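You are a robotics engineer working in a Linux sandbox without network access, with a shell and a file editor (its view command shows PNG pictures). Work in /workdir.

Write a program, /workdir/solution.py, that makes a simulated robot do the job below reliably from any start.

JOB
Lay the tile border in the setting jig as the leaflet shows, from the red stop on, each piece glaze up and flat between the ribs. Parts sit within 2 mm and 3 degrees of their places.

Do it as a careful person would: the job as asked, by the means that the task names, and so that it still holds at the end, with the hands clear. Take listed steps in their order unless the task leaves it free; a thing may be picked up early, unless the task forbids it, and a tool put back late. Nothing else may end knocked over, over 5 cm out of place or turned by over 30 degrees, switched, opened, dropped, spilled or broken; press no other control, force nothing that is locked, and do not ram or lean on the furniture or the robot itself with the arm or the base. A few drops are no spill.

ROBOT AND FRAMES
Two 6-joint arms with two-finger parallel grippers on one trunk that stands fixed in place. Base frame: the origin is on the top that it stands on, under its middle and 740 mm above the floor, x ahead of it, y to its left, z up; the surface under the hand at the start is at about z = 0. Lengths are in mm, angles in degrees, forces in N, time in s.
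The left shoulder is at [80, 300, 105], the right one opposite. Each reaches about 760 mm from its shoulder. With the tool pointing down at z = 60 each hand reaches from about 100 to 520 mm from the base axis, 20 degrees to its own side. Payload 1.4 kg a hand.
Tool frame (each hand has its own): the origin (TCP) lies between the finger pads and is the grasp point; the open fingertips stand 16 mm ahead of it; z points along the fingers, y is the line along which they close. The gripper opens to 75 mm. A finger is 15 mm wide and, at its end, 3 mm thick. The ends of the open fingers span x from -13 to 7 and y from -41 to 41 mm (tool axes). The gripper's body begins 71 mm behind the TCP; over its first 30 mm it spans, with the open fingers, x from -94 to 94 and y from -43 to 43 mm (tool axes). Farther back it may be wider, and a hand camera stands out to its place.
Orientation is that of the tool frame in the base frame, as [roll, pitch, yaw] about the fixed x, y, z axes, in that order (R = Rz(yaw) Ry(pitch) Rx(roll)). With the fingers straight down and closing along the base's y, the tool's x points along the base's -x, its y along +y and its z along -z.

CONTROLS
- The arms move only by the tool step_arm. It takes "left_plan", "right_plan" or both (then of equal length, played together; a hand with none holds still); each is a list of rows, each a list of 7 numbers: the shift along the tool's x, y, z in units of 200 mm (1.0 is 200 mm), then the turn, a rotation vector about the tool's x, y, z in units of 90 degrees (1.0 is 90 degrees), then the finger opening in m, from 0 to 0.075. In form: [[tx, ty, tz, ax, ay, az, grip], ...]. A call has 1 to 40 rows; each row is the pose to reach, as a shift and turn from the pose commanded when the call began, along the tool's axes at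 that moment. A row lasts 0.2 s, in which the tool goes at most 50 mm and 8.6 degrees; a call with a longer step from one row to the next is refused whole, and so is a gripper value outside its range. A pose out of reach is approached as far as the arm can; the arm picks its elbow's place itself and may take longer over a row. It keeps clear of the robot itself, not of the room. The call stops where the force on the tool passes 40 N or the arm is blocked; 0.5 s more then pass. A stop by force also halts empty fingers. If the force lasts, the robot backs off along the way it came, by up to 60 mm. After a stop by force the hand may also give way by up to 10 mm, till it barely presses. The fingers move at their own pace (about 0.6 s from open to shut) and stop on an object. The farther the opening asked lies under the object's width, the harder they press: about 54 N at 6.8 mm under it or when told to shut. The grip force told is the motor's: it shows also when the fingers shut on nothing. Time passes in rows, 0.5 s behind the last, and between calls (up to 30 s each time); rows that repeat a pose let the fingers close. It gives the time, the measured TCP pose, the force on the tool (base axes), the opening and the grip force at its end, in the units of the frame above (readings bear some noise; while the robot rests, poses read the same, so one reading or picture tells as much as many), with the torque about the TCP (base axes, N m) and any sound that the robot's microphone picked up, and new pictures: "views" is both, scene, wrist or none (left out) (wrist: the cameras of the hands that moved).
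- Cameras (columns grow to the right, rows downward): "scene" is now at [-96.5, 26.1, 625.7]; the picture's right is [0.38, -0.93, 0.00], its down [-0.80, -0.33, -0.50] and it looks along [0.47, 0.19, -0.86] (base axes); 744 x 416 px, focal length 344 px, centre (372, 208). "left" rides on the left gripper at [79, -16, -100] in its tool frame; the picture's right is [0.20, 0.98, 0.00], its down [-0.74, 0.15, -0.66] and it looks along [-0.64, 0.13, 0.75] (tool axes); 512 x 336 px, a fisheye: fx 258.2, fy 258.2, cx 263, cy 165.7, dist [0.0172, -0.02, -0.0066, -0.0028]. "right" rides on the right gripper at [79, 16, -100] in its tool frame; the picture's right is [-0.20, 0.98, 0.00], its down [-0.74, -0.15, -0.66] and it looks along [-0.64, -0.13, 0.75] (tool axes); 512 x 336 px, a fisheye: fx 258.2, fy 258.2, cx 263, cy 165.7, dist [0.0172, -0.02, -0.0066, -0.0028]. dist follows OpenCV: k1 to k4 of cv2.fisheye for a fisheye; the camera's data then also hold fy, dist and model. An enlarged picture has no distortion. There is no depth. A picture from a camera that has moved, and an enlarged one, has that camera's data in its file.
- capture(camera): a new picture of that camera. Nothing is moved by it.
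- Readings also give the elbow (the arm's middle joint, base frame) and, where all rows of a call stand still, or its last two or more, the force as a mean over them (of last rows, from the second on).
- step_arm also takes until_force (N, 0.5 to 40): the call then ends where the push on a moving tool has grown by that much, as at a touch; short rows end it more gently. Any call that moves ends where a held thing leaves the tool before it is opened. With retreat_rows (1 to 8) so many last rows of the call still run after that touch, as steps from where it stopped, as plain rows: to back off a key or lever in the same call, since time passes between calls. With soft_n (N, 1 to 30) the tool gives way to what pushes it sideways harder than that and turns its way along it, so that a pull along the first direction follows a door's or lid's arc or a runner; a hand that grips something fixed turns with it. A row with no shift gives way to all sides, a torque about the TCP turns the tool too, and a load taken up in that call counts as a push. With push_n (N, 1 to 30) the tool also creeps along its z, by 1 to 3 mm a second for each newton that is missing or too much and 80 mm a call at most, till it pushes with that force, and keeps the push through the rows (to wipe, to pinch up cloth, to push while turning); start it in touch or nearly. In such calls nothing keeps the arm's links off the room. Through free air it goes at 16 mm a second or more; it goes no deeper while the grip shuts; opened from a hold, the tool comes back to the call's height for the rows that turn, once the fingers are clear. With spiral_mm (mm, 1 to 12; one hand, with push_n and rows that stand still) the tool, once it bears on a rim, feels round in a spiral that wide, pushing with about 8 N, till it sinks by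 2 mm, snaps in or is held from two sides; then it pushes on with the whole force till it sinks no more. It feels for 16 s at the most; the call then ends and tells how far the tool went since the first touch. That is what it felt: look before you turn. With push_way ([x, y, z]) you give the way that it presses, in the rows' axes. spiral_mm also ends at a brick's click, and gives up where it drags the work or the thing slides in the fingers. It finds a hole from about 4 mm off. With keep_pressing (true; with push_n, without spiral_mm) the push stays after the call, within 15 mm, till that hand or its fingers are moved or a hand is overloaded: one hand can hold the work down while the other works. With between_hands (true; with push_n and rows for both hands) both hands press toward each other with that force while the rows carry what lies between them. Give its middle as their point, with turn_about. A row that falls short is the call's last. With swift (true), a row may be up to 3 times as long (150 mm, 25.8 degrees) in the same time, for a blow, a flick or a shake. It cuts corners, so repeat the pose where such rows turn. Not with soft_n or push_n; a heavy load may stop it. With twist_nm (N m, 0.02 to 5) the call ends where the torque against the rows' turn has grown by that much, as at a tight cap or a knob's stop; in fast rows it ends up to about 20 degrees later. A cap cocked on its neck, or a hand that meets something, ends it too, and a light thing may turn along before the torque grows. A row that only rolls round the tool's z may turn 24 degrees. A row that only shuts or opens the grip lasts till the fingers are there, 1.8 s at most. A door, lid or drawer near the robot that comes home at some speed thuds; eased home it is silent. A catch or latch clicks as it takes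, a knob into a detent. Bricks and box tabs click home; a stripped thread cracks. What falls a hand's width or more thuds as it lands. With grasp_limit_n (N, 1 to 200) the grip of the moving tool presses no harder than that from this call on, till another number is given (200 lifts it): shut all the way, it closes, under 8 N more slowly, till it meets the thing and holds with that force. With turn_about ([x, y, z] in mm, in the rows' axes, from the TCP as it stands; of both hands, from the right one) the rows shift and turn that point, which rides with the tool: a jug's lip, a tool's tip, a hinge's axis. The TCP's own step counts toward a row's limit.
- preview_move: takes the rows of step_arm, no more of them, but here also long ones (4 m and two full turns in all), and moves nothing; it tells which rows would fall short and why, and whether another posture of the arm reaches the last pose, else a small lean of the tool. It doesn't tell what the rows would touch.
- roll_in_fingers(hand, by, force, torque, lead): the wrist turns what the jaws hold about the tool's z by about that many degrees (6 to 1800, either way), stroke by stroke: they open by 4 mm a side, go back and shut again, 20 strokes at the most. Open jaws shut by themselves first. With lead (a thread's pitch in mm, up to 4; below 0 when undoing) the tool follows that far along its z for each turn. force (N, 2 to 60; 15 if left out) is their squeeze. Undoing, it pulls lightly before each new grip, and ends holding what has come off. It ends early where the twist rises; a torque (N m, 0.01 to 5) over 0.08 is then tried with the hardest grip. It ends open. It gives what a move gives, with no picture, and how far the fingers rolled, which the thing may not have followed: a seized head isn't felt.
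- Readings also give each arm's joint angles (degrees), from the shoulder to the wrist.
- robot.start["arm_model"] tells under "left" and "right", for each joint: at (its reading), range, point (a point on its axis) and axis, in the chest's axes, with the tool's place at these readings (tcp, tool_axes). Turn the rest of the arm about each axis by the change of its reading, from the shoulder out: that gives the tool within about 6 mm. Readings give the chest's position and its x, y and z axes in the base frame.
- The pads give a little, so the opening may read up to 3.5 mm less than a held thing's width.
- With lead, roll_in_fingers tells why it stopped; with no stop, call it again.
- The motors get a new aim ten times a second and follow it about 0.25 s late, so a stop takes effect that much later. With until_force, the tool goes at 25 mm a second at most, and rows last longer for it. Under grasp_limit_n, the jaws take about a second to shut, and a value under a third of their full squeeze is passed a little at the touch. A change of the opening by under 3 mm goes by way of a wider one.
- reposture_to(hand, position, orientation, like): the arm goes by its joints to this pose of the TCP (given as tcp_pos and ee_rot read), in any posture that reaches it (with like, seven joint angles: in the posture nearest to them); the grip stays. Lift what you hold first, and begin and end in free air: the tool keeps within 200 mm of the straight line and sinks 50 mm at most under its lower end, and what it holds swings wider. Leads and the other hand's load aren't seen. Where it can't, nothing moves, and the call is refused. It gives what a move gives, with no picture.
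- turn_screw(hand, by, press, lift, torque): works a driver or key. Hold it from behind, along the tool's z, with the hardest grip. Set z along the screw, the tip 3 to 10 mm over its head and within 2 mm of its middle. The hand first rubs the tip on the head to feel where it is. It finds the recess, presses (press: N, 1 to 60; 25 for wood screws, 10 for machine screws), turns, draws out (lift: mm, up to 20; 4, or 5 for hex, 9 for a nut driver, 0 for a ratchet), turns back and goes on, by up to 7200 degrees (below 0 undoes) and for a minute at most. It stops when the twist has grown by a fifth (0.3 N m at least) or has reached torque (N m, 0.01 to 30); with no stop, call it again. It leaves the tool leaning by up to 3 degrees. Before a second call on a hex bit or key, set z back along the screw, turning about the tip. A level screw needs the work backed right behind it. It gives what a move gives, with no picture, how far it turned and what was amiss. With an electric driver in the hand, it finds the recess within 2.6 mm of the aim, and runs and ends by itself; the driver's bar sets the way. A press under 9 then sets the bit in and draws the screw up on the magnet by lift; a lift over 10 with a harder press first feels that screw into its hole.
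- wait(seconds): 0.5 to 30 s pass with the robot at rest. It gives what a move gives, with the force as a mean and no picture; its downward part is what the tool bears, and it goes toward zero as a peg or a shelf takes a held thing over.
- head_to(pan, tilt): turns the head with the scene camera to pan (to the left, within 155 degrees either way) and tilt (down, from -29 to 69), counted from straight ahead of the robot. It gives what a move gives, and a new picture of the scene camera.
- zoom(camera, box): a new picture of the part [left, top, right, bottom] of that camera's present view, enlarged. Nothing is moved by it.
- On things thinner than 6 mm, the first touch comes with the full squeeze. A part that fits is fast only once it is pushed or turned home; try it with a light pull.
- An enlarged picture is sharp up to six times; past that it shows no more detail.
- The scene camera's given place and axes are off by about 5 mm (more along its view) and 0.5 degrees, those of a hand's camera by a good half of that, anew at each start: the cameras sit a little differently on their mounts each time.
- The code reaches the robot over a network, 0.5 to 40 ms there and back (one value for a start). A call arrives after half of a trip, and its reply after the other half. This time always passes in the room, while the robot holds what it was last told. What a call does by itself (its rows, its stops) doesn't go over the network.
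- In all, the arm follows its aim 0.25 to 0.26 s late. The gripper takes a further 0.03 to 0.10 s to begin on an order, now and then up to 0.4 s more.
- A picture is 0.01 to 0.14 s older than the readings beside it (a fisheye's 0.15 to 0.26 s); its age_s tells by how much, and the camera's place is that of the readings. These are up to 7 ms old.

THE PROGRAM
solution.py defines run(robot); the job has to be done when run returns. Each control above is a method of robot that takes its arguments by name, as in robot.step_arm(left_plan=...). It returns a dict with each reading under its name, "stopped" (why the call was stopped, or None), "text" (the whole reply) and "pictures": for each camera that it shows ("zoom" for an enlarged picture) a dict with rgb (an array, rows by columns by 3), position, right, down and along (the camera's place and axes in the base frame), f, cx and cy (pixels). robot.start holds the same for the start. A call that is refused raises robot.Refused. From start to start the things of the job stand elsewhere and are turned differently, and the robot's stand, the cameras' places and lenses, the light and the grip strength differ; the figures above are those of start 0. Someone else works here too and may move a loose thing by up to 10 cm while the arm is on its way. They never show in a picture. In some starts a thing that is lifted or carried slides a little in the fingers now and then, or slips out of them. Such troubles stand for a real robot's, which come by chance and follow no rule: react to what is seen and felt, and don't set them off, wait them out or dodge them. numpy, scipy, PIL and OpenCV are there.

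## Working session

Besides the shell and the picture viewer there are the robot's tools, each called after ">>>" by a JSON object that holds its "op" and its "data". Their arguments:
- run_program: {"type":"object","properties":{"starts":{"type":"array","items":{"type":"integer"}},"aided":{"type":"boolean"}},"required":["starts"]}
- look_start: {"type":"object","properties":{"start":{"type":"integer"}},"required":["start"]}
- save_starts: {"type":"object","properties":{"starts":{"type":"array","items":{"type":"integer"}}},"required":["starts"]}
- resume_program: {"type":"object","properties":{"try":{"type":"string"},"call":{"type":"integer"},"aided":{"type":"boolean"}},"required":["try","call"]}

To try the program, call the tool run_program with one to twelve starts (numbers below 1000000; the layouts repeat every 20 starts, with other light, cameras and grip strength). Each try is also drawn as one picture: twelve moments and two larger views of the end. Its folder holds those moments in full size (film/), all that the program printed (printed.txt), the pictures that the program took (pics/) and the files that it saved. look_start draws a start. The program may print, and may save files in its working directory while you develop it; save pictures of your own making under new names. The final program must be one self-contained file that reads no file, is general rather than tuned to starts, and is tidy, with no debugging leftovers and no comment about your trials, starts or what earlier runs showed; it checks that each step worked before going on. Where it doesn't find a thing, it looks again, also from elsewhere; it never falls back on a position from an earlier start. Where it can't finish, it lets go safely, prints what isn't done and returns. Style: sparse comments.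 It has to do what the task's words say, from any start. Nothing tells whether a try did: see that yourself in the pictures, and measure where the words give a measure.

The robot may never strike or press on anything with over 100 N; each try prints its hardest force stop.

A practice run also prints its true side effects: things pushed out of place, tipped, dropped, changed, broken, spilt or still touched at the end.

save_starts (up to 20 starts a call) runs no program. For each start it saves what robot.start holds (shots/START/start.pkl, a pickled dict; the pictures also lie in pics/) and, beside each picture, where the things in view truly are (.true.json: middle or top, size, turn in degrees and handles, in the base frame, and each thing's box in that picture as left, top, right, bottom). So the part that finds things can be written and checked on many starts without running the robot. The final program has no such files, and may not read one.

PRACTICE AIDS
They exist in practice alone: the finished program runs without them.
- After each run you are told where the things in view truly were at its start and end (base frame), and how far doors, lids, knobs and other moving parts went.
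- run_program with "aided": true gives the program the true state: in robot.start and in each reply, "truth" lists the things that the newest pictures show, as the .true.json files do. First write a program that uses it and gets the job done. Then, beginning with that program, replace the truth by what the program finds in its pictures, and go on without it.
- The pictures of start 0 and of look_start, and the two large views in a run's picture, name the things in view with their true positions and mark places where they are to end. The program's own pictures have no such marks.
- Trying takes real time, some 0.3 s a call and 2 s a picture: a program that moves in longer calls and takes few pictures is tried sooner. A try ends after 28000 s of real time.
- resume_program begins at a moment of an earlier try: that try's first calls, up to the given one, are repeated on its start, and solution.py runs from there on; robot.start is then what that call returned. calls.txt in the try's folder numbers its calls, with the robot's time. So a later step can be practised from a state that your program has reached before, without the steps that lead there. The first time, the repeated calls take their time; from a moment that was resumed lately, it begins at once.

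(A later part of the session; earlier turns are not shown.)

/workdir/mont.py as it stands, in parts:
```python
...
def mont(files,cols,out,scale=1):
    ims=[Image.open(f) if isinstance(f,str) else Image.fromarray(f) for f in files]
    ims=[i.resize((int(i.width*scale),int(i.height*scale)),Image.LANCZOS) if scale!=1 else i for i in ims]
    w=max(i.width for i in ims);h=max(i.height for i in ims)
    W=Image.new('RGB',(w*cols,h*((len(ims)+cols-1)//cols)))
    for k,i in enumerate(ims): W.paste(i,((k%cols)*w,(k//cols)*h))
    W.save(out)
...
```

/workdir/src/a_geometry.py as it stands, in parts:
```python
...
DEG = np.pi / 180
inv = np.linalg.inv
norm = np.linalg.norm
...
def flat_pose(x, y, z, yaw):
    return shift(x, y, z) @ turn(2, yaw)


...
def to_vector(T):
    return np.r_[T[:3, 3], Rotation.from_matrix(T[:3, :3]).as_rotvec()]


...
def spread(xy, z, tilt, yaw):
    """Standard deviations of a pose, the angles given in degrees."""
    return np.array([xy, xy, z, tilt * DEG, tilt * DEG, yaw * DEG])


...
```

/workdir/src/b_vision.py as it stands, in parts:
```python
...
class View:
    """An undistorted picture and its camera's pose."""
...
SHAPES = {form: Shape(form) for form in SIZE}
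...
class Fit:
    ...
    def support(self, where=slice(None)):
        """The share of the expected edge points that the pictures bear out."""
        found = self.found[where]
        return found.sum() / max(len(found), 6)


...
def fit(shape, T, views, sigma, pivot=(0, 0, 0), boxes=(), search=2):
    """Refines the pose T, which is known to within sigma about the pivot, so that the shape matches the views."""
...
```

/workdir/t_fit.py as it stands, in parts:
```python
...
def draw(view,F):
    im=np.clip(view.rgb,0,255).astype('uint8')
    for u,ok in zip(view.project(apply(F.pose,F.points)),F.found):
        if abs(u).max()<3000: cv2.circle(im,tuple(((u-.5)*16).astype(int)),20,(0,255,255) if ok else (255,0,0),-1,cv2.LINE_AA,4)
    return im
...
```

```bash
cd /workdir; cat src/a_geometry.py; cat src/b_vision.py
```

```text
"""Lays the tile border in the setting jig.

The head camera finds the jig and the pieces. Each arm calibrates itself on the jig's ribs, and the hand cameras
measure every grasp and every placement. Pieces out of the laying arm's reach are passed over by way of the table.
Lengths are in mm, angles in radians.
"""
import itertools
from dataclasses import dataclass

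import cv2
import numpy as np
from scipy import ndimage
from scipy.spatial import ConvexHull
from scipy.spatial.transform import Rotation

DEG = np.pi / 180
inv = np.linalg.inv
norm = np.linalg.norm

# The leaflet's order from the red stop on; the two liners follow.
BORDER = [("blue", "narrow"), ("white", "square"), ("orange", "narrow"), ("green", "square"),
          ("orange", "narrow"), ("white", "square"), ("blue", "narrow"), ("green", "square"),
          ("black", "liner"), ("black", "liner")]
SIZE = {"narrow": (23, 48, 12), "square": (48, 48, 12), "liner": (308, 16, 22)}
JOINT = 3.4
JIG_SIZE = (340, 124, 31)
JIG_FLOOR = 20.0
TRAY_FLOOR = 4.0
BOUNDS = np.cumsum([0] + [SIZE[form][0] + JOINT for _, form in BORDER[:8]])
BOUNDS = BOUNDS - BOUNDS[-1] / 2
SLOTS = [(x, 0, 0) for x in (BOUNDS[1:] + BOUNDS[:-1]) / 2] + [(0, s * (32 + JOINT), 0) for s in (-1, 1)]


# ---------------------------------------------------------------- geometry

def shift(x=0.0, y=0.0, z=0.0):
    T = np.eye(4)
    T[:3, 3] = x, y, z
    return T


def turn(axis, angle):
    T = np.eye(4)
    i, j = (axis + 1) % 3, (axis + 2) % 3
    T[i, i] = T[j, j] = np.cos(angle)
    T[j, i] = np.sin(angle)
    T[i, j] = -T[j, i]
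    return T


def flat_pose(x, y, z, yaw):
    return shift(x, y, z) @ turn(2, yaw)


def from_vector(v):
    T = shift(*v[:3])
    T[:3, :3] = Rotation.from_rotvec(v[3:]).as_matrix()
    return T


def to_vector(T):
    return np.r_[T[:3, 3], Rotation.from_matrix(T[:3, :3]).as_rotvec()]


def apply(T, X):
    return np.asarray(X, float) @ T[:3, :3].T + T[:3, 3]


def yaw_of(T):
    return np.arctan2(T[1, 0], T[0, 0])


def tilt_of(T):
    return np.arccos(np.clip(T[2, 2], -1, 1))


def spread(xy, z, tilt, yaw):
    """Standard deviations of a pose, the angles given in degrees."""
    return np.array([xy, xy, z, tilt * DEG, tilt * DEG, yaw * DEG])


def box_distance(T, size, X):
    """Distance, seen from above, from the points X to a box."""
    local = (np.asarray(X)[..., :2] - T[:2, 3]) @ turn(2, yaw_of(T))[:2, :2]
    return norm(np.maximum(abs(local) - np.array(size[:2]) / 2, 0), axis=-1)


# ---------------------------------------------------------------- pictures and edge models

ANY, YELLOW, DARK = range(3)


class View:
    """An undistorted picture and its camera's pose."""

    def __init__(self, picture, pose=None):
        self.rgb = picture["rgb"].astype(np.float32)
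        self.f, self.centre = picture["f"], np.array([picture["cx"], picture["cy"]])
        self.pose = camera_pose(picture) if pose is None else pose
        self.blocked = np.zeros(self.rgb.shape[:2], np.uint8)

    def project(self, X):
        c = apply(inv(self.pose), X)
        return c[..., :2] / np.maximum(c[..., 2:], 1e-3) * self.f + self.centre

    def sample(self, image, pixels):
        """Values of the image at the pixels, and which of these lie inside it."""
        p = (pixels - 0.5).astype(np.float32)
        inside = ((p >= 0) & (p <= np.array(image.shape[1::-1]) - 1)).all(-1)
        rows = p.reshape(-1, p.shape[-2], 2)
        values = cv2.remap(image, rows[..., 0], rows[..., 1], cv2.INTER_LINEAR, borderMode=cv2.BORDER_REPLICATE)
        return values.reshape(p.shape[:-1] + image.shape[2:]), inside

    def block(self, X):
        """Marks what a convex body with these corners hides."""
        outline = cv2.convexHull(np.clip(self.project(X), -9999, 9999).astype(np.int32))
        cv2.fillConvexPoly(self.blocked, outline, 1)


def camera_pose(picture):
    T = shift(*picture["position"])
    u, _, v = np.linalg.svd(np.array([picture["right"], picture["down"], picture["along"]]).T)
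    T[:3, :3] = u @ v
    return T


def yellowness(rgb):
    r, g, b = rgb[..., 0], rgb[..., 1], rgb[..., 2]
    return np.minimum(r, g) - b - 0.5 * abs(r - g)


def edge_points(a, b, outward, kind, step):
    """Rows of (point, half of its stretch, outward direction, kind) along the edge from a to b."""
    a, b = np.asarray(a, float), np.asarray(b, float)
    n = max(1, round(norm(b - a) / step))
    X = a + (b - a) * (np.arange(n)[:, None] + 0.5) / n
    return np.c_[X, np.tile(np.r_[(b - a) / n * 0.4, outward, kind], (n, 1))]


def hidden_by(T, size, eye, X, margin=0.6):
    """Which of the points X a box hides from the eye."""
    e, d = apply(inv(T), eye), (X - eye) @ T[:3, :3] + 1e-9
    half = np.array(size) / 2
    t = (np.array([-half - margin, half + margin])[:, None] + [0, 0, half[2]] - e) / d
    return t.min(0).max(-1) < np.minimum(t.max(0).min(-1), 1)


class Shape:
    """A tile or a liner; the origin is the middle of its underside."""

    def __init__(self, form):
        self.form, self.size = form, SIZE[form]
        a, b, h = self.size[0] / 2, self.size[1] / 2, self.size[2]
        if form == "liner":
            arc = [(b * np.cos(t), h - b + b * np.sin(t)) for t in np.linspace(0, np.pi, 13)]
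            corners = [(x, y, z) for x in (-a, a) for y, z in arc + [(-b, 0), (b, 0)]]
        else:
            corners = [(i * (a - cut), j * (b - cut), z) for i in (-1, 1) for j in (-1, 1)
                       for cut, z in ((0, 0), (0, h - TILE_BEVEL), (0.3 * TILE_BEVEL, h - 0.3 * TILE_BEVEL),
                                      (TILE_BEVEL, h))]
        self.hull = ConvexHull(corners)
        self.symmetries = [turn(2, t) for t in np.arange(0, 6, np.pi / 2 if form == "square" else np.pi)]

    def edges(self, eye):
        hull, rows = self.hull, []
        facing = hull.equations @ np.r_[eye, 1] > 0
        for face in np.flatnonzero(facing):
            for k, other in enumerate(hull.neighbors[face]):
                a, b = hull.points[np.delete(hull.simplices[face], k)]
                if not facing[other] and norm(a - b) > 1.5:
                    outward = np.cross(b - a, a - eye)
                    outward *= np.sign(outward @ (a - [0, 0, self.size[2] / 2])) / norm(outward)
                    liner = self.form == "liner"
                    rows.append(edge_points(a, b, outward, DARK if liner else ANY, 6 if norm(a - b) > 99 else 3))
        if self.form != "liner":
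            for axis, sign in itertools.product((0, 1), (-1, 1)):
                outward, along = np.eye(3)[axis] * sign, np.eye(3)[1 - axis] * (self.size[1 - axis] / 2 - 1)
                middle = outward * self.size[axis] / 2 + [0, 0, GLAZE_LINE]
                if (eye - middle) @ outward > 0.15 * norm(eye - middle):
                    rows.append(edge_points(middle - along, middle + along, [0, 0, 1], ANY, 3))
        return np.vstack(rows)


TILE_BEVEL, GLAZE_LINE = 0.8, 10.5
SHAPES = {form: Shape(form) for form in SIZE}


class JigShape:
    """The yellow ribs and frame, with the pieces laid so far; the origin is the middle of the floor."""

    def __init__(self):
        self.laid = {}
        rib = np.array([[-0.9, 0], [-0.9, 3.2], [0, 4], [0.9, 3.2], [0.9, 0]])
        frame = np.array([[0, 0], [0, 5.9], [-4.3, 5.9], [-4.4, 0]])
        self.bars = [(1, 22, rib + [x, 0]) for x in BOUNDS[1:-1]]
        for sign in (-1, 1):
            self.bars += [(0, 152, rib + [sign * (24 + JOINT / 2), 0]),
                          (0, 153, (frame + [48.6, 0]) * [sign, 1]), (1, 43, (frame + [159.1, 0]) * [sign, 1])]

    def edges(self, eye):
        rows = []
        for axis, half, section in self.bars:
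            along, across = np.eye(3)[axis], np.eye(3)[1 - axis]
            angle = np.arctan2(section[:, 0] - eye[1 - axis], eye[2] - section[:, 1])
            for sign, k in ((-1, angle.argmin()), (1, angle.argmax())):
                if section[k, 1] > 0:
                    middle = across * section[k, 0] + [0, 0, section[k, 1]]
                    rows.append(edge_points(middle - along * half, middle + along * half, across * sign, YELLOW, 6))
        rows = np.vstack(rows)
        owner = np.full(len(rows), -1)
        for slot, T in self.laid.items():
            if BORDER[slot][1] != "liner":
                E = SHAPES[BORDER[slot][1]].edges(apply(inv(T), eye))[::2]
                E = E[E[:, 2] > 10]
                rows = np.r_[rows, np.c_[apply(T, E[:, :3]), E[:, 3:6] @ T[:3, :3].T, E[:, 6:9] @ T[:3, :3].T, E[:, 9]]]
                owner = np.r_[owner, np.full(len(E), slot)]
        keep = np.ones(len(rows), bool)
        for slot, T in self.laid.items():
            keep &= (owner == slot) | ~hidden_by(T, SIZE[BORDER[slot][1]], eye, rows[:, :3], 0.3)
        return rows[keep]


# ---------------------------------------------------------------- fitting a model to pictures

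@dataclass
class Fit:
    pose: np.ndarray
    information: np.ndarray
    points: np.ndarray
    found: np.ndarray

    def support(self, where=slice(None)):
        """The share of the expected edge points that the pictures bear out."""
        found = self.found[where]
        return found.sum() / max(len(found), 6)


def trace(view, shape, T, pivot, sigma, least, boxes):
    """Edge strength across each visible model edge, and how a change of the pose moves that edge."""
    eye = view.pose[:3, 3]
    E = shape.edges(apply(inv(T), eye))
    X = apply(T, E[:, :3])
    at = view.project(X)
    blocked, keep = view.sample(view.blocked, at)
    keep &= blocked == 0
    for box, size in boxes:
        keep &= ~hidden_by(box, size, eye, X)
    E, X, at = E[keep], X[keep], at[keep]
    if not len(E):
        return None
    along = view.project(apply(T, E[:, :3] + E[:, 3:6] * 0.1)) * 10 - at * 10
    normal = along[:, ::-1] * [-1, 1] / (norm(along, axis=1, keepdims=True) + 1e-9)
    normal *= np.sign(((view.project(apply(T, E[:, :3] + E[:, 6:9] * 0.1)) - at) * normal).sum(1))[:, None]
    moved = [apply(T @ pivot @ from_vector(step) @ inv(pivot), E[:, :3]) for step in np.eye(6) * 1e-4]
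    jacobian = np.array([((view.project(Y) - at) * normal).sum(1) for Y in moved]).T / 1e-4
    reach = int(np.clip(3 * np.percentile(norm(jacobian * sigma, axis=1), 80), least, 130))
    offsets = np.arange(-reach - 1, reach + 1.1, 0.5)
    grid = (at[:, None, None] + np.linspace(-1, 1, 5)[:, None, None] * along[:, None, None]
            + offsets[:, None] * normal[:, None, None])
    profile = view.sample(view.rgb, grid)[0].mean(1)
    inner, outer = profile[:, :-4], profile[:, 4:]
    level = 0.5 * (inner + outer).mean(-1) + 0.3 * np.median(view.rgb[::8, ::8]) + 5
    kind = E[:, 9:]
    strength = np.select([kind == YELLOW, kind == DARK],
                         [yellowness(inner) - yellowness(outer), (outer - inner).mean(-1) * 0.7],
                         norm(outer - inner, axis=-1)) / level
    return E[:, :3], jacobian, np.maximum(strength, 0), reach


def anneal(traces, start, sigma):
    """The change of pose that lays the most model points on edges."""
    rng = np.random.default_rng(0)
    V = start + rng.normal(size=(3000, 6)) * sigma * 1.3
    for stage in range(9):
        noise, score = 0.35 * 0.7 ** stage, -0.5 * (((V - start) / sigma) ** 2).sum(1) / 300
        for _, jacobian, strength, reach in traces:
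            peaks = np.where(strength >= ndimage.maximum_filter1d(strength, 5, axis=1), np.tanh(strength / 0.25), 0)
            width = max(2.5, noise * reach * 0.5)
            bell = -np.minimum((np.arange(-int(width * 2), int(width * 2) + 1) / width) ** 2 / 2, 9)[None]
            soft = np.exp(ndimage.grey_dilation(np.log(peaks + 1e-4), structure=bell))
            index = np.clip(np.rint((V @ jacobian.T + reach) * 2).astype(int), 0, 4 * reach)
            score += soft[np.arange(len(soft)), index].sum(1) / sum(len(t[0]) for t in traces)
        best = V[np.argsort(-score)[:50]]
        V = np.r_[best, np.repeat(best, 20, 0) + rng.normal(size=(1000, 6)) * sigma * noise]
    return best[0]


def fit(shape, T, views, sigma, pivot=(0, 0, 0), boxes=(), search=2):
    """Refines the pose T, which is known to within sigma about the pivot, so that the shape matches the views."""
    pivot, prior = shift(*pivot), T
    result = Fit(T, np.zeros((6, 6)), np.zeros((0, 3)), np.zeros(0, bool))
    for stage in range(search + 3):
        width = sigma * 0.5 ** stage if stage < search else 0
        traces = [t for view in views if (t := trace(view, shape, T, pivot, width, 4, boxes))]
        if not traces:
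            break
        away = to_vector(inv(prior @ pivot) @ T @ pivot)
        if stage < search:
            step = anneal(traces, np.zeros(6), width)
        else:
            points, jacobian, strength = (np.concatenate([t[k] for t in traces]) for k in range(3))
            offsets = np.arange(-4, 4.1, 0.5)
            k = (strength * np.exp(-offsets ** 2 / 10))[:, 1:-1].argmax(1) + 1
            rows = np.arange(len(k))
            for _ in range(2):
                k = np.clip(k + np.argmax([strength[rows, k + d] for d in (-1, 0, 1)], 0) - 1, 1, len(offsets) - 2)
            a, b, c = (strength[rows, k + d] for d in (-1, 0, 1))
            offset = offsets[k] + 0.25 * np.clip((c - a) / np.maximum(2 * b - a - c, 1e-6), -1, 1)
            step, seen = np.zeros(6), b > 0.07
            for scale in (1.5, 1.0, 0.7, 0.5, 0.5):
                weight = seen * np.minimum(b / 0.2, 1) / (1 + ((offset - jacobian @ step) / scale) ** 2) ** 2
                information = jacobian.T @ (jacobian * weight[:, None])
                step = np.linalg.solve(information + np.diag(sigma ** -2), jacobian.T @ (weight * offset) - away / sigma ** 2)
            result = Fit(None, information, points, seen & (abs(offset - jacobian @ step) < 1))
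        T = result.pose = T @ pivot @ from_vector(step) @ inv(pivot)
    return result
```

```bash
cd /workdir; cat klib.py; cat elib.py; cat dev.py; cat t_fit.py; cat solution.py | tail -60
```

```text
import numpy as np
from scipy.spatial.transform import Rotation as Ro
def rx(a):
    c,s=np.cos(a),np.sin(a); return np.array([[1,0,0],[0,c,-s],[0,s,c]])
def ry(a):
    c,s=np.cos(a),np.sin(a); return np.array([[c,0,s],[0,1,0],[-s,0,c]])
def rz(a):
    c,s=np.cos(a),np.sin(a); return np.array([[c,-s,0],[s,c,0],[0,0,1]])
def pose(R=np.eye(3),p=(0,0,0)):
    T=np.eye(4);T[:3,:3]=R;T[:3,3]=p;return T
DOWN=np.diag([-1.,1,-1])
BASE={'left':np.array([60,300,105.]),'right':np.array([60,-300,105.])}
# own convention: q = (yaw, shoulder, elbow, wrist pitch, wrist yaw, roll), radians
def q_of(side,j):
    j=np.array(j,float)[[0,1,3,4,5,6]]-[0,0,90,90,90,0]
    return np.radians(j*([-1,1,1,1,1,1] if side=='left' else [1,1,1,1,-1,-1]))
def j_of(side,q):
    j=np.degrees(q)*([-1,1,1,1,1,1] if side=='left' else [1,1,1,1,-1,-1])+[0,0,90,90,90,0]
    return np.insert(j,2,0)
def limits(side):
    a=q_of(side,[-148,-88,0,2,-88,2,-118]);b=q_of(side,[173,118,0,175,88,178,118])
    return np.minimum(a,b),np.maximum(a,b)
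def chain(side,q):
    T=pose(rz(q[0]),BASE[side]); F=[T]
    for R,p in ((ry(q[1]),(20,0,0)),(ry(q[2]),(0,0,264)),(ry(q[3]),(245,0,60)),(rx(q[4]),(0,0,-74)),(rz(q[5]),(0,0,0)),(DOWN,(-44,0,-166.3))):
        T=T@pose(R,p);F.append(T)
    return F
def fk(side,q): return chain(side,q)[-1]
def ik(side,T):
    R=T[:3,:3]; W=T[:3,3]+R@[-44,0,-166.3]-BASE[side]
    q0=np.arctan2(W[1],W[0]); M=rz(-q0)@R@DOWN
    q4=np.arcsin(np.clip(-M[1,2],-1,1)); ph=np.arctan2(M[0,2],M[2,2]); q5=np.arctan2(M[1,0],M[1,1])
    x=np.hypot(W[0],W[1])-20+74*np.sin(ph); z=W[2]+74*np.cos(ph)
    L1,L2=264,np.hypot(245,60); d2=x*x+z*z
    c=(d2-L1**2-L2**2)/(2*L1*L2)
    if abs(c)>1: return None
    e=np.arccos(c); q1=np.arctan2(x,z)-np.arctan2(L2*np.sin(e),L1+L2*np.cos(e)); q2=e-np.arctan2(245,60)
    return np.array([q0,q1,q2,ph-q1-q2,q4,q5])
def margin(side,q):
    if q is None: return -99
    lo,hi=limits(side); return np.degrees(min((q-lo).min(),(hi-q).min()))
import pickle
LOG=[]
class Arm:
    def __init__(s,robot,side): s.robot=robot;s.side=side;s.grip=75
    def rec(s,r,tag):
        s.r=r; s.q=q_of(s.side,r[s.side+'_joint angles'])
        s.T=pose(Ro.from_euler('xyz',r[s.side+'_ee_rot'],degrees=True).as_matrix(),r[s.side+'_tcp_pos'])
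        LOG.append(dict(tag=tag,side=s.side,cmd=s.cmd.copy(),q=s.q,T=s.T,r={k:v for k,v in r.items()}))
    def repost(s,T):
        r=s.robot.reposture_to(hand=s.side,position=list(T[:3,3]),orientation=list(Ro.from_matrix(T[:3,:3]).as_euler('xyz',degrees=True)))
        s.cmd=T.copy(); s.rec(r,'repost')
    def go(s,T,tag='',hold=0,n=None,**kw):
        D=np.linalg.inv(s.cmd)@T; rv=Ro.from_matrix(D[:3,:3]).as_rotvec(degrees=True)
        n=n or int(max(np.linalg.norm(D[:3,3])/30,np.linalg.norm(rv)/7))+1
        rows=[[*(D[:3,3]*k/n/200),*(rv*k/n/90),s.grip/1000] for k in list(range(1,n+1))+[n]*hold]
        r=s.robot.step_arm(**{s.side+'_plan':[[float(x) for x in w] for w in rows]},**kw)
        s.cmd=T.copy(); s.rec(r,tag)
        if r['stopped']: print(tag,r['text'])
        return r
def look(a,X,half):
    "zoom about a base-frame point, half-size in tan units"
    C=a.T@CAM[a.side]; d=(np.array(X)-C[:3,3])@C[:3,:3]; u=d[:2]/d[2]
    def fe(u):
        r=np.linalg.norm(u);t=np.arctan(r);return u/max(r,1e-9)*t*(1+.0172*t**2-.02*t**4-.0066*t**6-.0028*t**8)*258.2+[263,165.7]
    c=fe(u);h=half*258
    z=a.robot.zoom(camera=a.side,box=[float(x) for x in (max(0,c[0]-h),max(0,c[1]-h),min(512,c[0]+h),min(336,c[1]+h))]); a.rec(dict(a.r,pictures=z['pictures']),'zoom')
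    return z['pictures']['zoom']
CAM={}
def setcam(robot):
    s=robot.start
    for side in BASE:
        p=s['pictures'][side];T=pose(Ro.from_euler('xyz',s[side+'_ee_rot'],degrees=True).as_matrix(),s[side+'_tcp_pos'])
        CAM[side]=np.linalg.inv(T)@pose(np.array([p['right'],p['down'],p['along']]).T,p['position'])
def swing(a,T,tag='',hold=1):
    q0=ik(a.side,a.cmd);q1=ik(a.side,T)
    n=int(max(np.degrees(abs(q1-q0)).sum()/7,np.linalg.norm(T[:3,3]-a.cmd[:3,3])/25))+1
    P=[fk(a.side,q0+(q1-q0)*k/n) for k in range(1,n+1)]+[T]*hold
    while P:
        c,P=P[:20],P[20:]; rows=[]
        for t in c:
            D=np.linalg.inv(a.cmd)@t; rows.append([float(x) for x in (*D[:3,3]/200,*Ro.from_matrix(D[:3,:3]).as_rotvec(degrees=True)/90,a.grip/1000)])
        r=a.robot.step_arm(**{a.side+'_plan':rows}); a.cmd=c[-1].copy(); a.rec(r,tag)
        if r['stopped']: print(r['text'])
def shot(a,tag,box=(135,0,391,200)):
    z=a.robot.zoom(camera=a.side,box=list(box)); a.rec(dict(a.r,pictures=z['pictures']),tag)
import numpy as np, cv2, json, pickle, glob
from PIL import Image
from klib import *
from mont import mont
np.set_printoptions(precision=2,suppress=True,linewidth=170)
def loadpic(f):
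    p=json.load(open(f.replace('.png','.json'))); p={k:(np.array(v) if isinstance(v,list) else v) for k,v in p.items()}
    p['rgb']=np.array(Image.open(f).convert('RGB')); return p
def camT(p):
    R=np.array([p['right'],p['down'],p['along']]).T; u,_,v=np.linalg.svd(R); return pose(u@v,p['position'])
def proj(p,X,C=None):
    C=camT(p) if C is None else C
    d=(np.asarray(X,float)-C[:3,3])@C[:3,:3]
    return d[...,:2]/d[...,2:]*p['f']+[p['cx'],p['cy']]
def rectify(p,J,z,xr,yr,res,C=None):
    xs=np.arange(xr[0],xr[1],res);ys=np.arange(yr[1],yr[0],-res)
    X=np.stack([*np.meshgrid(xs,ys),np.full((len(ys),len(xs)),z)],-1)@J[:3,:3].T+J[:3,3]
    uv=(proj(p,X,C)-0.5).astype(np.float32)
    return cv2.remap(p['rgb'],uv[...,0],uv[...,1],cv2.INTER_CUBIC)
import sys,pickle,time
exec(open('src/a_geometry.py').read()+open('src/b_vision.py').read())
from mont import mont
np.set_printoptions(precision=2,suppress=True,linewidth=170)
def draw(view,F):
    im=np.clip(view.rgb,0,255).astype('uint8')
    for u,ok in zip(view.project(apply(F.pose,F.points)),F.found):
        if abs(u).max()<3000: cv2.circle(im,tuple(((u-.5)*16).astype(int)),20,(0,255,255) if ok else (255,0,0),-1,cv2.LINE_AA,4)
    return im
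if __name__=='__main__':
    O,G=pickle.load(open('jigfits4.pkl','rb')); rng=np.random.default_rng(1); bad=0;t=time.time();sup=[]
    for o in O:
        v=View(o['p']); ref=v.pose@o['T']; J=shift(*rng.normal(size=2)*5)@o['J']
        piv=apply(inv(J),o['tool'][:3,3])*[1,0,0]
        F=fit(JigShape(),J,[v],spread(12,6,3,3),piv,search=3)
        e=to_vector(inv(ref@shift(*piv))@F.pose@shift(*piv)); sup.append(F.support())
        if norm(e[:3])>.4: print(o['s'],o['side'],e[:3],e[3:]/DEG,round(F.support(),2),len(F.found))
    print(len(O),time.time()-t,np.sort(sup)[::5])
class Arm:
    def __init__(s,robot,side): s.robot=robot;s.side=side;s.grip=75
    def rec(s,r,tag):
        s.r=r; s.q=q_of(s.side,r[s.side+'_joint angles'])
        s.T=pose(Ro.from_euler('xyz',r[s.side+'_ee_rot'],degrees=True).as_matrix(),r[s.side+'_tcp_pos'])
        LOG.append(dict(tag=tag,side=s.side,cmd=s.cmd.copy(),q=s.q,T=s.T,r={k:v for k,v in r.items()}))
    def repost(s,T):
        r=s.robot.reposture_to(hand=s.side,position=list(T[:3,3]),orientation=list(Ro.from_matrix(T[:3,:3]).as_euler('xyz',degrees=True)))
        s.cmd=T.copy(); s.rec(r,'repost')
    def go(s,T,tag='',hold=0,n=None,**kw):
        D=np.linalg.inv(s.cmd)@T; rv=Ro.from_matrix(D[:3,:3]).as_rotvec(degrees=True)
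        n=n or int(max(np.linalg.norm(D[:3,3])/30,np.linalg.norm(rv)/7))+1
        rows=[[*(D[:3,3]*k/n/200),*(rv*k/n/90),s.grip/1000] for k in list(range(1,n+1))+[n]*hold]
        r=s.robot.step_arm(**{s.side+'_plan':[[float(x) for x in w] for w in rows]},**kw)
        s.cmd=T.copy(); s.rec(r,tag)
        if r['stopped']: print(tag,r['text'])
        return r
def look(a,X,half):
    "zoom about a base-frame point, half-size in tan units"
    C=a.T@CAM[a.side]; d=(np.array(X)-C[:3,3])@C[:3,:3]; u=d[:2]/d[2]
    def fe(u):
        r=np.linalg.norm(u);t=np.arctan(r);return u/max(r,1e-9)*t*(1+.0172*t**2-.02*t**4-.0066*t**6-.0028*t**8)*258.2+[263,165.7]
    c=fe(u);h=half*258
    z=a.robot.zoom(camera=a.side,box=[float(x) for x in (max(0,c[0]-h),max(0,c[1]-h),min(512,c[0]+h),min(336,c[1]+h))]); a.rec(dict(a.r,pictures=z['pictures']),'zoom')
    return z['pictures']['zoom']
CAM={}
def setcam(robot):
    s=robot.start
    for side in BASE:
        p=s['pictures'][side];T=pose(Ro.from_euler('xyz',s[side+'_ee_rot'],degrees=True).as_matrix(),s[side+'_tcp_pos'])
        CAM[side]=np.linalg.inv(T)@pose(np.array([p['right'],p['down'],p['along']]).T,p['position'])
def swing(a,T,tag='',hold=1):
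    q0=ik(a.side,a.cmd);q1=ik(a.side,T)
    n=int(max(np.degrees(abs(q1-q0)).sum()/7,np.linalg.norm(T[:3,3]-a.cmd[:3,3])/25))+1
    P=[fk(a.side,q0+(q1-q0)*k/n) for k in range(1,n+1)]+[T]*hold
    while P:
        c,P=P[:20],P[20:]; rows=[]
        for t in c:
            D=np.linalg.inv(a.cmd)@t; rows.append([float(x) for x in (*D[:3,3]/200,*Ro.from_matrix(D[:3,:3]).as_rotvec(degrees=True)/90,a.grip/1000)])
        r=a.robot.step_arm(**{a.side+'_plan':rows}); a.cmd=c[-1].copy(); a.rec(r,tag)
        if r['stopped']: print(r['text'])
def shot(a,tag,box=(135,0,391,200)):
    z=a.robot.zoom(camera=a.side,box=list(box)); a.rec(dict(a.r,pictures=z['pictures']),tag)
def szoom(robot,p,X,f):
    d=np.array(X)-p['position'];u=p['cx']+p['f']*d@p['right']/(d@p['along']);v=p['cy']+p['f']*d@p['down']/(d@p['along'])
    k=p['f']/f; u=np.clip(u,372*k,744-372*k);v=np.clip(v,208*k,416-208*k)
    z=robot.zoom(camera='scene',box=[float(np.clip(x,0,m)) for x,m in zip((u-372*k,v-208*k,u+372*k,v+208*k),(744,416)*2)]); return z['pictures']['zoom']
def run(robot):
    for side,sg in (('left',1),('right',-1)):
        a=Arm(robot,side); a.repost(pose(DOWN,robot.start[side+'_tcp_pos']))
        T=fk(side,np.radians([sg*120,12,0,-22,0,0])); print(T[:3,3]); swing(a,T)
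    P=[]
    for y in (520,170,-170,-520):
        X=np.array([330,y,10.]); az=np.degrees(np.arctan2(y,330+0)); 
        p=robot.head_to(pan=float(az*.9),tilt=float(np.degrees(np.arctan2(625,np.hypot(330,y)+85))))['pictures']['scene']
        P.append((p,szoom(robot,p,X,720)))
    p=robot.head_to(pan=0,tilt=40)['pictures']['scene']
    jig=[t for t in robot.start['truth'] if 'jig' in t['name']][0]
    P.append((p,szoom(robot,p,(jig['centre'][0]+260,jig['centre'][1]-40,110),1000)))
    pickle.dump((robot.start['truth'],P),open('exp.pkl','wb'))
```

```bash
cd /workdir; cat kfit2.py; cat mont.py; cat exp4.py; ls shots/0 shots/0/pics; cat shots/0/pics/*scene.true.json | head -c 3500
```

```text
from vis0 import *
O,G=pickle.load(open('jigfits4.pkl','rb'))
def torques(side,q):
    F=chain(side,q); ax=[2,1,1,1,0,2]
    masses=[(1,1.4,(0,0,130)),(2,1.0,(125,0,50)),(3,.45,(0,0,-50)),(5,.9,(-10,0,-60))]
    t=np.zeros(6)
    for k,m,c in masses:
        c=app(F[k],np.array(c,float))
        for j in range(k+1): t[j]+=np.cross(c-F[j][:3,3],[0,0,-9.81*m])@F[j][:3,ax[j]]/1000
    return t
def model(o,v):
    q=o['qq']
    dq=np.radians(v[:6]+np.r_[0,v[12:16],0]*o['tau']+v[22:28]*(q-[0,0,0,-.3,0,0]))
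    return fk(o['side'],q+dq)@o['cam']@expm(v[6:12]*[1,1,1,*np.radians([1,1,1])])
for key in sorted({(o['s'],o['side']) for o in O}):
    S=[o for o in O if (o['s'],o['side'])==key]; S=[o for o in S if np.allclose(o['J'],S[0]['J'])]
    if len(S)<6: continue
    for o in S:
        o['cam']=inv(o['tool'])@camT(o['p']); o['qq']=ik(o['side'],o['tool']); o['tau']=torques(o['side'],o['qq'])
    for name,sig in (('A',np.r_[[3]*6,[3]*3,[2]*3,[.2,.2,1,1],.4,.4,3,.01,.01,.4,[1e-3]*6]),):
        def res(v):
            r=[]
            for o in S:
                D=inv(model(o,v)@o['T'])@o['J']@expm(v[16:22]*[1,1,1,*np.radians([1,1,1])])
                c=app(inv(o['T']),np.array([0,0,150.])); r.append(np.r_[app(D,c)-c,np.degrees(logm(D)[3:])])
            return np.array(r)
        r=least_squares(lambda v:np.r_[(res(v)/[.5,.5,.5,.15,.15,.15]).ravel(),v/sig],np.zeros(28),loss='soft_l1');v=r.x
        print(key,len(S),'dq',v[:6],'cam',v[6:12],'sag',v[12:16],'J',v[16:22],'\n   rms',np.sqrt((res(v)**2).mean(0)))
        if key==(0,'left'): print(np.c_[res(v),[np.degrees(o['qq']).round() for o in S],[o['tau'][1:5] for o in S]])
import sys
from PIL import Image
def mont(files,cols,out,scale=1):
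    ims=[Image.open(f) if isinstance(f,str) else Image.fromarray(f) for f in files]
    ims=[i.resize((int(i.width*scale),int(i.height*scale)),Image.LANCZOS) if scale!=1 else i for i in ims]
    w=max(i.width for i in ims);h=max(i.height for i in ims)
    W=Image.new('RGB',(w*cols,h*((len(ims)+cols-1)//cols)))
    for k,i in enumerate(ims): W.paste(i,((k%cols)*w,(k//cols)*h))
    W.save(out)
if __name__=='__main__': mont(sys.argv[4:],int(sys.argv[2]),sys.argv[1],float(sys.argv[3]))
def run(robot):
    setcam(robot); rng=np.random.default_rng(int(robot.start['pictures']['scene']['f']*10))
    tr=robot.start['truth']
    jig=[t for t in tr if 'jig' in t['name']][0]
    J=pose(rz(np.radians(jig['yaw'])),[*jig['centre'][:2],0])
    LOG.append(dict(tag='start',r=robot.start))
    A={}
    for side in BASE:
        a=A[side]=Arm(robot,side); a.repost(pose(DOWN,robot.start[side+'_tcp_pos'])); shot(a,'fingers',(160,90,360,230))
        a.park=pose(rz(np.radians(75 if side=='left' else -75))@DOWN,BASE[side]+[70,260 if side=='left' else -260,25]); swing(a,a.park)
    for side in BASE:
        a=A[side];V=[]
        for k in range(300):
            T=J@pose(rz(rng.uniform(-np.pi,np.pi))@ry(-np.radians(rng.uniform(-8,15)))@rx(np.radians(rng.uniform(-5,5)))@DOWN,(rng.uniform(-130,130),rng.uniform(-20,20),rng.uniform(75,110)))
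            T[:3,3]-=T[:3,0]*15
            if margin(side,ik(side,T))>4 and T[0,3]<420: V.append((T,'jig'))
        V=V[:(12 if len(V)>100 else 4)]
        for t in tr:
            if t['name'].endswith('tile') or 'liner' in t['name']:
                for k in range(4):
                    T=pose(rz(np.radians(t['yaw']+180*k))@ry(-np.radians(12*(k//2)))@DOWN,[*t['centre'][:2],rng.uniform(60,85)])
                    if margin(side,ik(side,T))>4: V.append((T,'piece'));break
        V.sort(key=lambda v:(v[1],ik(side,v[0])[5]))
        for T,tag in V: swing(a,T); shot(a,tag)
        swing(a,a.park)
    pickle.dump(LOG,open('exp.pkl','wb'))
shots/0:
pics
start.pkl

shots/0/pics:
000_left.json
000_left.png
000_left.true.json
000_right.json
000_right.png
000_right.true.json
000_scene.json
000_scene.png
000_scene.true.json
{"time_s": 0.0, "things": [{"name": "setting jig", "centre": [270.0, 210.0, 16.0], "size": [336.0, 124.0, 31.0], "yaw": -90.0, "tilt": 0, "foot_top_z": [0.0, 31.0], "box": [279, 142, 440, 241]}, {"name": "blue narrow tile", "centre": [176.0, 543.0, 10.0], "size": [23.0, 48.0, 12.0], "yaw": 31.0, "tilt": 0, "foot_top_z": [4.0, 16.0], "box": [186, 167, 212, 181]}, {"name": "white square tile", "centre": [271.0, 617.0, 10.0], "size": [48.0, 48.0, 12.0], "yaw": -117.0, "tilt": 0, "foot_top_z": [4.0, 16.0], "box": [183, 122, 212, 146]}, {"name": "orange narrow tile", "centre": [371.0, -56.0, 10.0], "size": [23.0, 48.0, 12.0], "yaw": -89.0, "tilt": 0, "foot_top_z": [4.0, 16.0], "box": [481, 180, 497, 203]}, {"name": "green square tile", "centre": [179.0, 635.0, 10.0], "size": [48.0, 48.0, 12.0], "yaw": 26.0, "tilt": 0, "foot_top_z": [4.0, 16.0], "box": [151, 150, 180, 171]}, {"name": "orange narrow tile", "centre": [366.0, 526.0, 10.0], "size": [23.0, 48.0, 12.0],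 "yaw": -92.0, "tilt": 0, "foot_top_z": [4.0, 16.0]}, {"name": "white square tile", "centre": [171.0, -54.0, 10.0], "size": [48.0, 48.0, 12.0], "yaw": -94.0, "tilt": 0, "foot_top_z": [4.0, 16.0], "box": [448, 258, 482, 292]}, {"name": "blue narrow tile", "centre": [301.0, -54.0, 10.0], "size": [23.0, 48.0, 12.0], "yaw": -87.0, "tilt": 0, "foot_top_z": [4.0, 16.0], "box": [473, 205, 489, 230]}, {"name": "green square tile", "centre": [271.0, 531.0, 10.0], "size": [48.0, 48.0, 12.0], "yaw": -91.0, "tilt": 0, "foot_top_z": [4.0, 16.0], "box": [213, 133, 233, 156]}, {"name": "black pencil liner", "centre": [269.0, -131.0, 15.0], "size": [308.0, 16.0, 22.0], "yaw": -1.0, "tilt": 0, "foot_top_z": [4.0, 26.0], "box": [492, 179, 536, 320]}, {"name": "black pencil liner", "centre": [268.0, -185.0, 15.0], "size": [308.0, 16.0, 22.0], "yaw": -1.0, "tilt": 0, "foot_top_z": [4.0, 26.0], "box": [523, 188, 562, 333]}, {"name": "tile border leaflet", "centre": [590.0, 255.0, 133.0], "size": [420.0, 193.0, 265.0], "yaw": -91.0, "tilt": 0, "foot_top_z": [0.0, 265.0], "box": [300, 0, 505, 141]}, {"name": "red t-shirt", "centre": [570.0, -181.0, 34.0], "corners": [[545.0, -272.0, 19.0], [661.0, -206.0, 52.0], [545.0, -67.0, 6.0], [471.0, -185.0, 2.0]], "top_z": 114.0, "box": [509, 95, 606, 177]}, {"name": "grey trim tray", "centre": [270.0, -119.0, 7.0], "size": [240.0, 320.0, 13.0], "yaw": -91.0, "tilt": 0, "foot_top_z": [0.0, 13.0], "box": [426, 163, 582, 346]}, {"name": "white narrow tile", "centre": [237.0, -58.0, 10.0], "size": [23.0, 48.0, 12.0], "yaw": -1.0, "tilt": 0, "foot_top_z": [4.0, 16.0], "box": [461, 235, 489, 256]}, {"name": "grey tile tray", "centre": [271.0, 581.0, 7.0], "size": [240.0, 320.0, 13.0], "yaw": -90.0, "tilt": 0, "foot_top_z": [0.0, 13.0], "box": [123, 82, 288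, 210]}]}
```

View /workdir/start0/pics/000_scene.png

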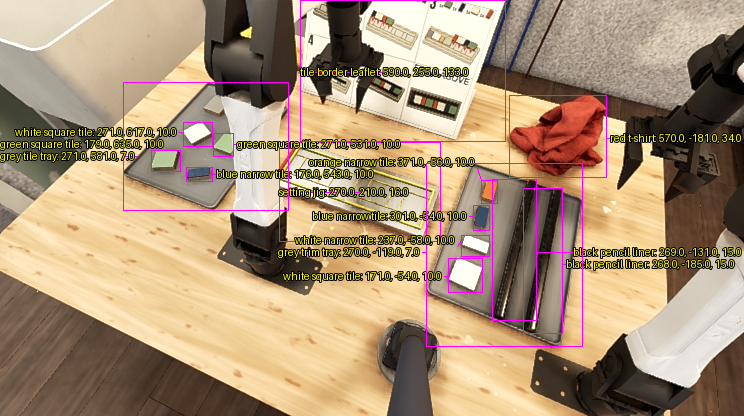

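```bash
cd /workdir; cat > t_piece.py <<'EOF'
exec(open('t_fit.py').read().split("if __name__")[0])
def things(tr):
    out=[]
    for t in tr:
        n=t['name']
        form='liner' if 'liner' in n else 'narrow' if 'narrow' in n else 'square' if 'square' in n else None
        if form: out.append((n,form,flat_pose(*t['centre'][:2],t['foot_top_z'][0],t['yaw']*DEG)))
    return out
ims=[];R=[]
for s in (0,1,10,13,6):
    L=pickle.load(open(f'runs/007_start{s}/exp.pkl','rb')); tr=things(L[0]['r']['truth'])
    for e in L:
        if e['tag']=='piece' and 'zoom' in e['r'].get('pictures',{}):
            v=View(e['r']['pictures']['zoom'])
            n,form,T=min(tr,key=lambda t:norm(t[2][:2,3]-e['cmd'][:2,3]))
            F=fit(SHAPES[form],T,[v],spread(10,5,2.5,3),(0,0,12),search=3)
            R.append((s,n,form,v,T,F))
            print(s,e['side'],n,round(F.support(),2),len(F.found),to_vector(inv(T)@F.pose)*[1,1,1,1/DEG,1/DEG,1/DEG])
            ims.append(draw(v,F))
pickle.dump([(s,n,form,v.rgb.astype('uint8'),v.f,v.centre,v.pose,T,F.pose) for s,n,form,v,T,F in R],open('pieces.pkl','wb'))
mont(ims[:20],5,'v/a.png',.7);mont(ims[20:40],5,'v/b.png',.7)
EOF
python t_piece.py
```

```text
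0 left black pencil liner 0.75 91 [ 7.18  2.48 -9.29  0.19  0.25 -1.38]
0 left green square tile 1.0 87 [ 4.86 -6.54 -0.15  0.12  1.95 -1.21]
0 left orange narrow tile 0.97 71 [ 5.03  2.79 -5.75  1.22  2.43  0.38]
0 left blue narrow tile 0.96 71 [ 5.02  1.37 -3.82 -0.2   2.64 -0.49]
0 left blue narrow tile 0.9 71 [ 5.08 -6.21 -4.8   0.6  -1.39 -0.52]
0 left white square tile 0.99 87 [ 0.37  2.47 -1.62 -1.56  0.92 -1.3 ]
0 left white square tile 1.0 87 [-0.85  4.24 -1.28 -0.43 -1.54 -1.32]
0 left green square tile 0.99 87 [ 0.92  2.08 -3.24 -0.75 -1.78 -0.84]
0 left orange narrow tile 0.97 71 [ 1.07  0.55 -4.3  -1.22 -2.92 -1.07]
0 left white narrow tile 0.97 71 [ 6.12  5.34 -2.66  0.65  2.68 -1.25]
0 right white narrow tile 0.99 71 [-8.69 11.8   4.34  1.73  1.47 -2.11]
0 right black pencil liner 0.93 94 [ 3.04 10.26 -1.22  0.04  0.78 -1.72]
0 right black pencil liner 0.91 95 [ 6.36  9.11 -2.56  0.09  0.36 -1.77]
0 right white square tile 1.0 87 [ -4.98 -15.6    3.47  -1.6    2.01  -1.58]
0 right blue narrow tile 0.92 71 [ -6.82 -10.3   -3.29  -0.75   0.2   -1.7 ]
0 right orange narrow tile 1.0 71 [-3.31 -8.3   0.98 -0.04  1.01 -1.74]
1 left white narrow tile 1.0 71 [-1.47  4.86 -3.29  0.48 -0.28  2.25]
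1 left blue narrow tile 0.83 71 [ 1.18 -1.39 -5.41 -1.58  3.3   2.37]
1 left green square tile 0.95 87 [ 2.71  0.23 -4.81 -1.18  1.23  2.17]
1 left orange narrow tile 0.89 71 [ 3.44 -0.72 -4.52 -0.73 -1.73  2.06]
1 left green square tile 1.0 87 [-0.63  1.28 -3.12 -0.91 -1.22  2.49]
1 left white square tile 0.99 87 [ 0.08  1.72 -3.12 -1.09 -0.72  2.19]
1 left grey square tile 1.0 87 [-2.72  2.04 -3.4  -0.63 -0.63  2.26]
1 left white square tile 0.97 87 [ 7.69  4.07 -2.46  1.47  0.62  2.76]
1 right blue narrow tile 0.94 71 [ 11.71  -0.97 -11.09   0.38  -2.49   0.82]
1 right orange narrow tile 0.93 71 [ 11.7   -0.39 -10.62  -0.97  -2.58   0.26]
1 right white narrow tile 0.97 71 [ 7.07 -3.5  -7.88 -0.55  2.66 -0.15]
1 right black pencil liner 0.59 98 [-10.58  -2.69  -4.19  -0.14   2.23  -0.2 ]
1 right black pencil liner 0.86 95 [ 12.31  -2.58 -14.02   0.07   1.49  -0.15]
1 right white square tile 0.89 87 [ 4.2  -5.83 -6.37  0.82  2.79 -0.21]
10 left orange narrow tile 0.99 71 [ 4.39  5.09 -7.05  0.72  2.3  -1.29]
10 left green square tile 0.76 87 [ 4.21  4.89 -4.56  0.15 -1.45 -1.87]
10 left white square tile 0.99 87 [10.09  4.74  1.25 -0.25 -0.79 -2.24]
10 left white square tile 0.21 87 [ 24.13 -31.99   8.07  -1.22  -0.48   3.12]
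10 left green square tile 1.0 87 [-6.11 -5.69 -2.6  -1.07  0.09 -1.61]
10 left blue narrow tile 0.85 71 [-5.1  -5.45 -4.28 -0.23  2.63 -2.32]
10 left white narrow tile 0.94 71 [ 5.03  2.69 -0.75  0.84  1.59 -1.56]
10 left grey square tile 1.0 87 [-7.45 -6.38 -2.42 -1.11  0.   -1.64]
10 right orange narrow tile 0.87 71 [ 0.44  9.86 -3.49  4.26 -3.67  3.62]
10 right white narrow tile 0.96 71 [-2.25 -9.66 -0.3  -1.9   3.64  4.94]
10 right black pencil liner 0.9 102 [  6.3  -10.59  -9.2   -6.77   3.12   4.57]
10 right black pencil liner 0.92 102 [ 4.7  -8.24 -9.19 -6.83  3.56  4.56]
10 right white square tile 1.0 87 [10.72  7.75  2.47 -0.62 -3.49  4.35]
10 right blue narrow tile 0.93 71 [ 7.54  3.85 -2.46  0.02 -0.09  3.24]
13 left orange narrow tile 0.97 71 [-0.13  8.64  1.4   2.12  5.06 -3.84]
13 left blue narrow tile 0.94 71 [-1.35  9.07  4.    2.73  4.48 -3.77]
13 left white square tile 0.99 87 [-3.22 12.    7.56  1.91  2.07 -4.94]
13 left green square tile 0.98 87 [ 9.96 -7.6   4.48 -3.36  0.44 -4.99]
13 left white square tile 1.0 87 [ 9.93 -6.5   3.31 -3.96  1.   -4.92]
13 left blue narrow tile 0.76 71 [  7.93 -10.5    2.58  -2.31  -1.36  -5.14]
13 left green square tile 1.0 87 [ 7.31 -9.4   1.74 -3.21  0.47 -4.96]
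13 left orange narrow tile 1.0 71 [ 5.35 -7.47  0.56 -1.31 -0.07 -5.49]
13 left white narrow tile 0.97 71 [ 6.45  3.92  3.06  2.53 -0.48 -4.58]
13 left black pencil liner 0.9 99 [13.01  4.51 -2.19  5.75 -1.16 -4.46]
13 right white narrow tile 1.0 71 [ 3.44 16.41 -4.73  1.62 -0.61 -1.25]
13 right black pencil liner 0.84 94 [  5.16  12.46 -10.45   0.3   -0.82  -1.05]
13 right black pencil liner 0.81 99 [-3.66 10.02 -6.21 -2.52 -0.42 -1.02]
13 right white square tile 1.0 87 [-22.15 -11.05  -3.15   0.45   2.38  -0.74]
13 right blue narrow tile 0.9 71 [-20.04  -3.75  -6.55   0.14  -1.05   0.23]
13 right orange narrow tile 1.0 71 [-17.11  -2.88  -4.78   1.18   0.11  -0.55]
6 left orange narrow tile 0.15 71 [-54.35   1.13   8.36  -0.32  -0.07  -0.77]
6 left grey square tile 0.93 87 [-7.58 -4.29 -1.07 -2.48  0.48  3.04]
6 left green square tile 0.92 87 [-8.82 -4.15 -0.1  -2.79  2.09  2.5 ]
6 left blue narrow tile 0.92 71 [-11.05  -3.57   1.49  -1.5   -0.71   2.93]
6 left green square tile 0.9 87 [-3.56  6.46  1.54  0.66  1.71  2.49]
6 left white square tile 0.98 87 [-1.39  4.67  1.37  2.02  3.02  2.54]
6 right blue narrow tile 0.85 71 [10.09  0.01 -7.63  0.13 -3.29 -1.32]
6 right green square tile 0.95 87 [-1.4  10.38 -0.65  1.3   0.76 -2.1 ]
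6 right white square tile 0.94 87 [ 7.84 -2.28 -2.12 -0.55 -1.   -1.31]
6 right orange narrow tile 0.21 71 [ 37.67 -30.21  11.4   -0.09  -0.42  -0.74]
6 right green square tile 1.0 87 [-13.24  -7.22   4.68   0.09   0.88  -1.44]
6 right blue narrow tile 0.92 71 [-10.43  -5.85   0.29  -0.91   3.14  -1.19]
6 right white narrow tile 0.97 71 [-1.13 -1.84 -2.28 -0.88  0.25 -1.09]
6 right black pencil liner 0.86 100 [ 5.22 -3.73 -6.58 -5.22  0.77 -1.21]
6 right orange narrow tile 0.92 71 [ 1.85  0.94 -2.7  -0.21  0.77 -0.9 ]
6 right black pencil liner 0.54 99 [ 0.81 -3.47 -1.07 -0.47  0.34 -1.15]
```

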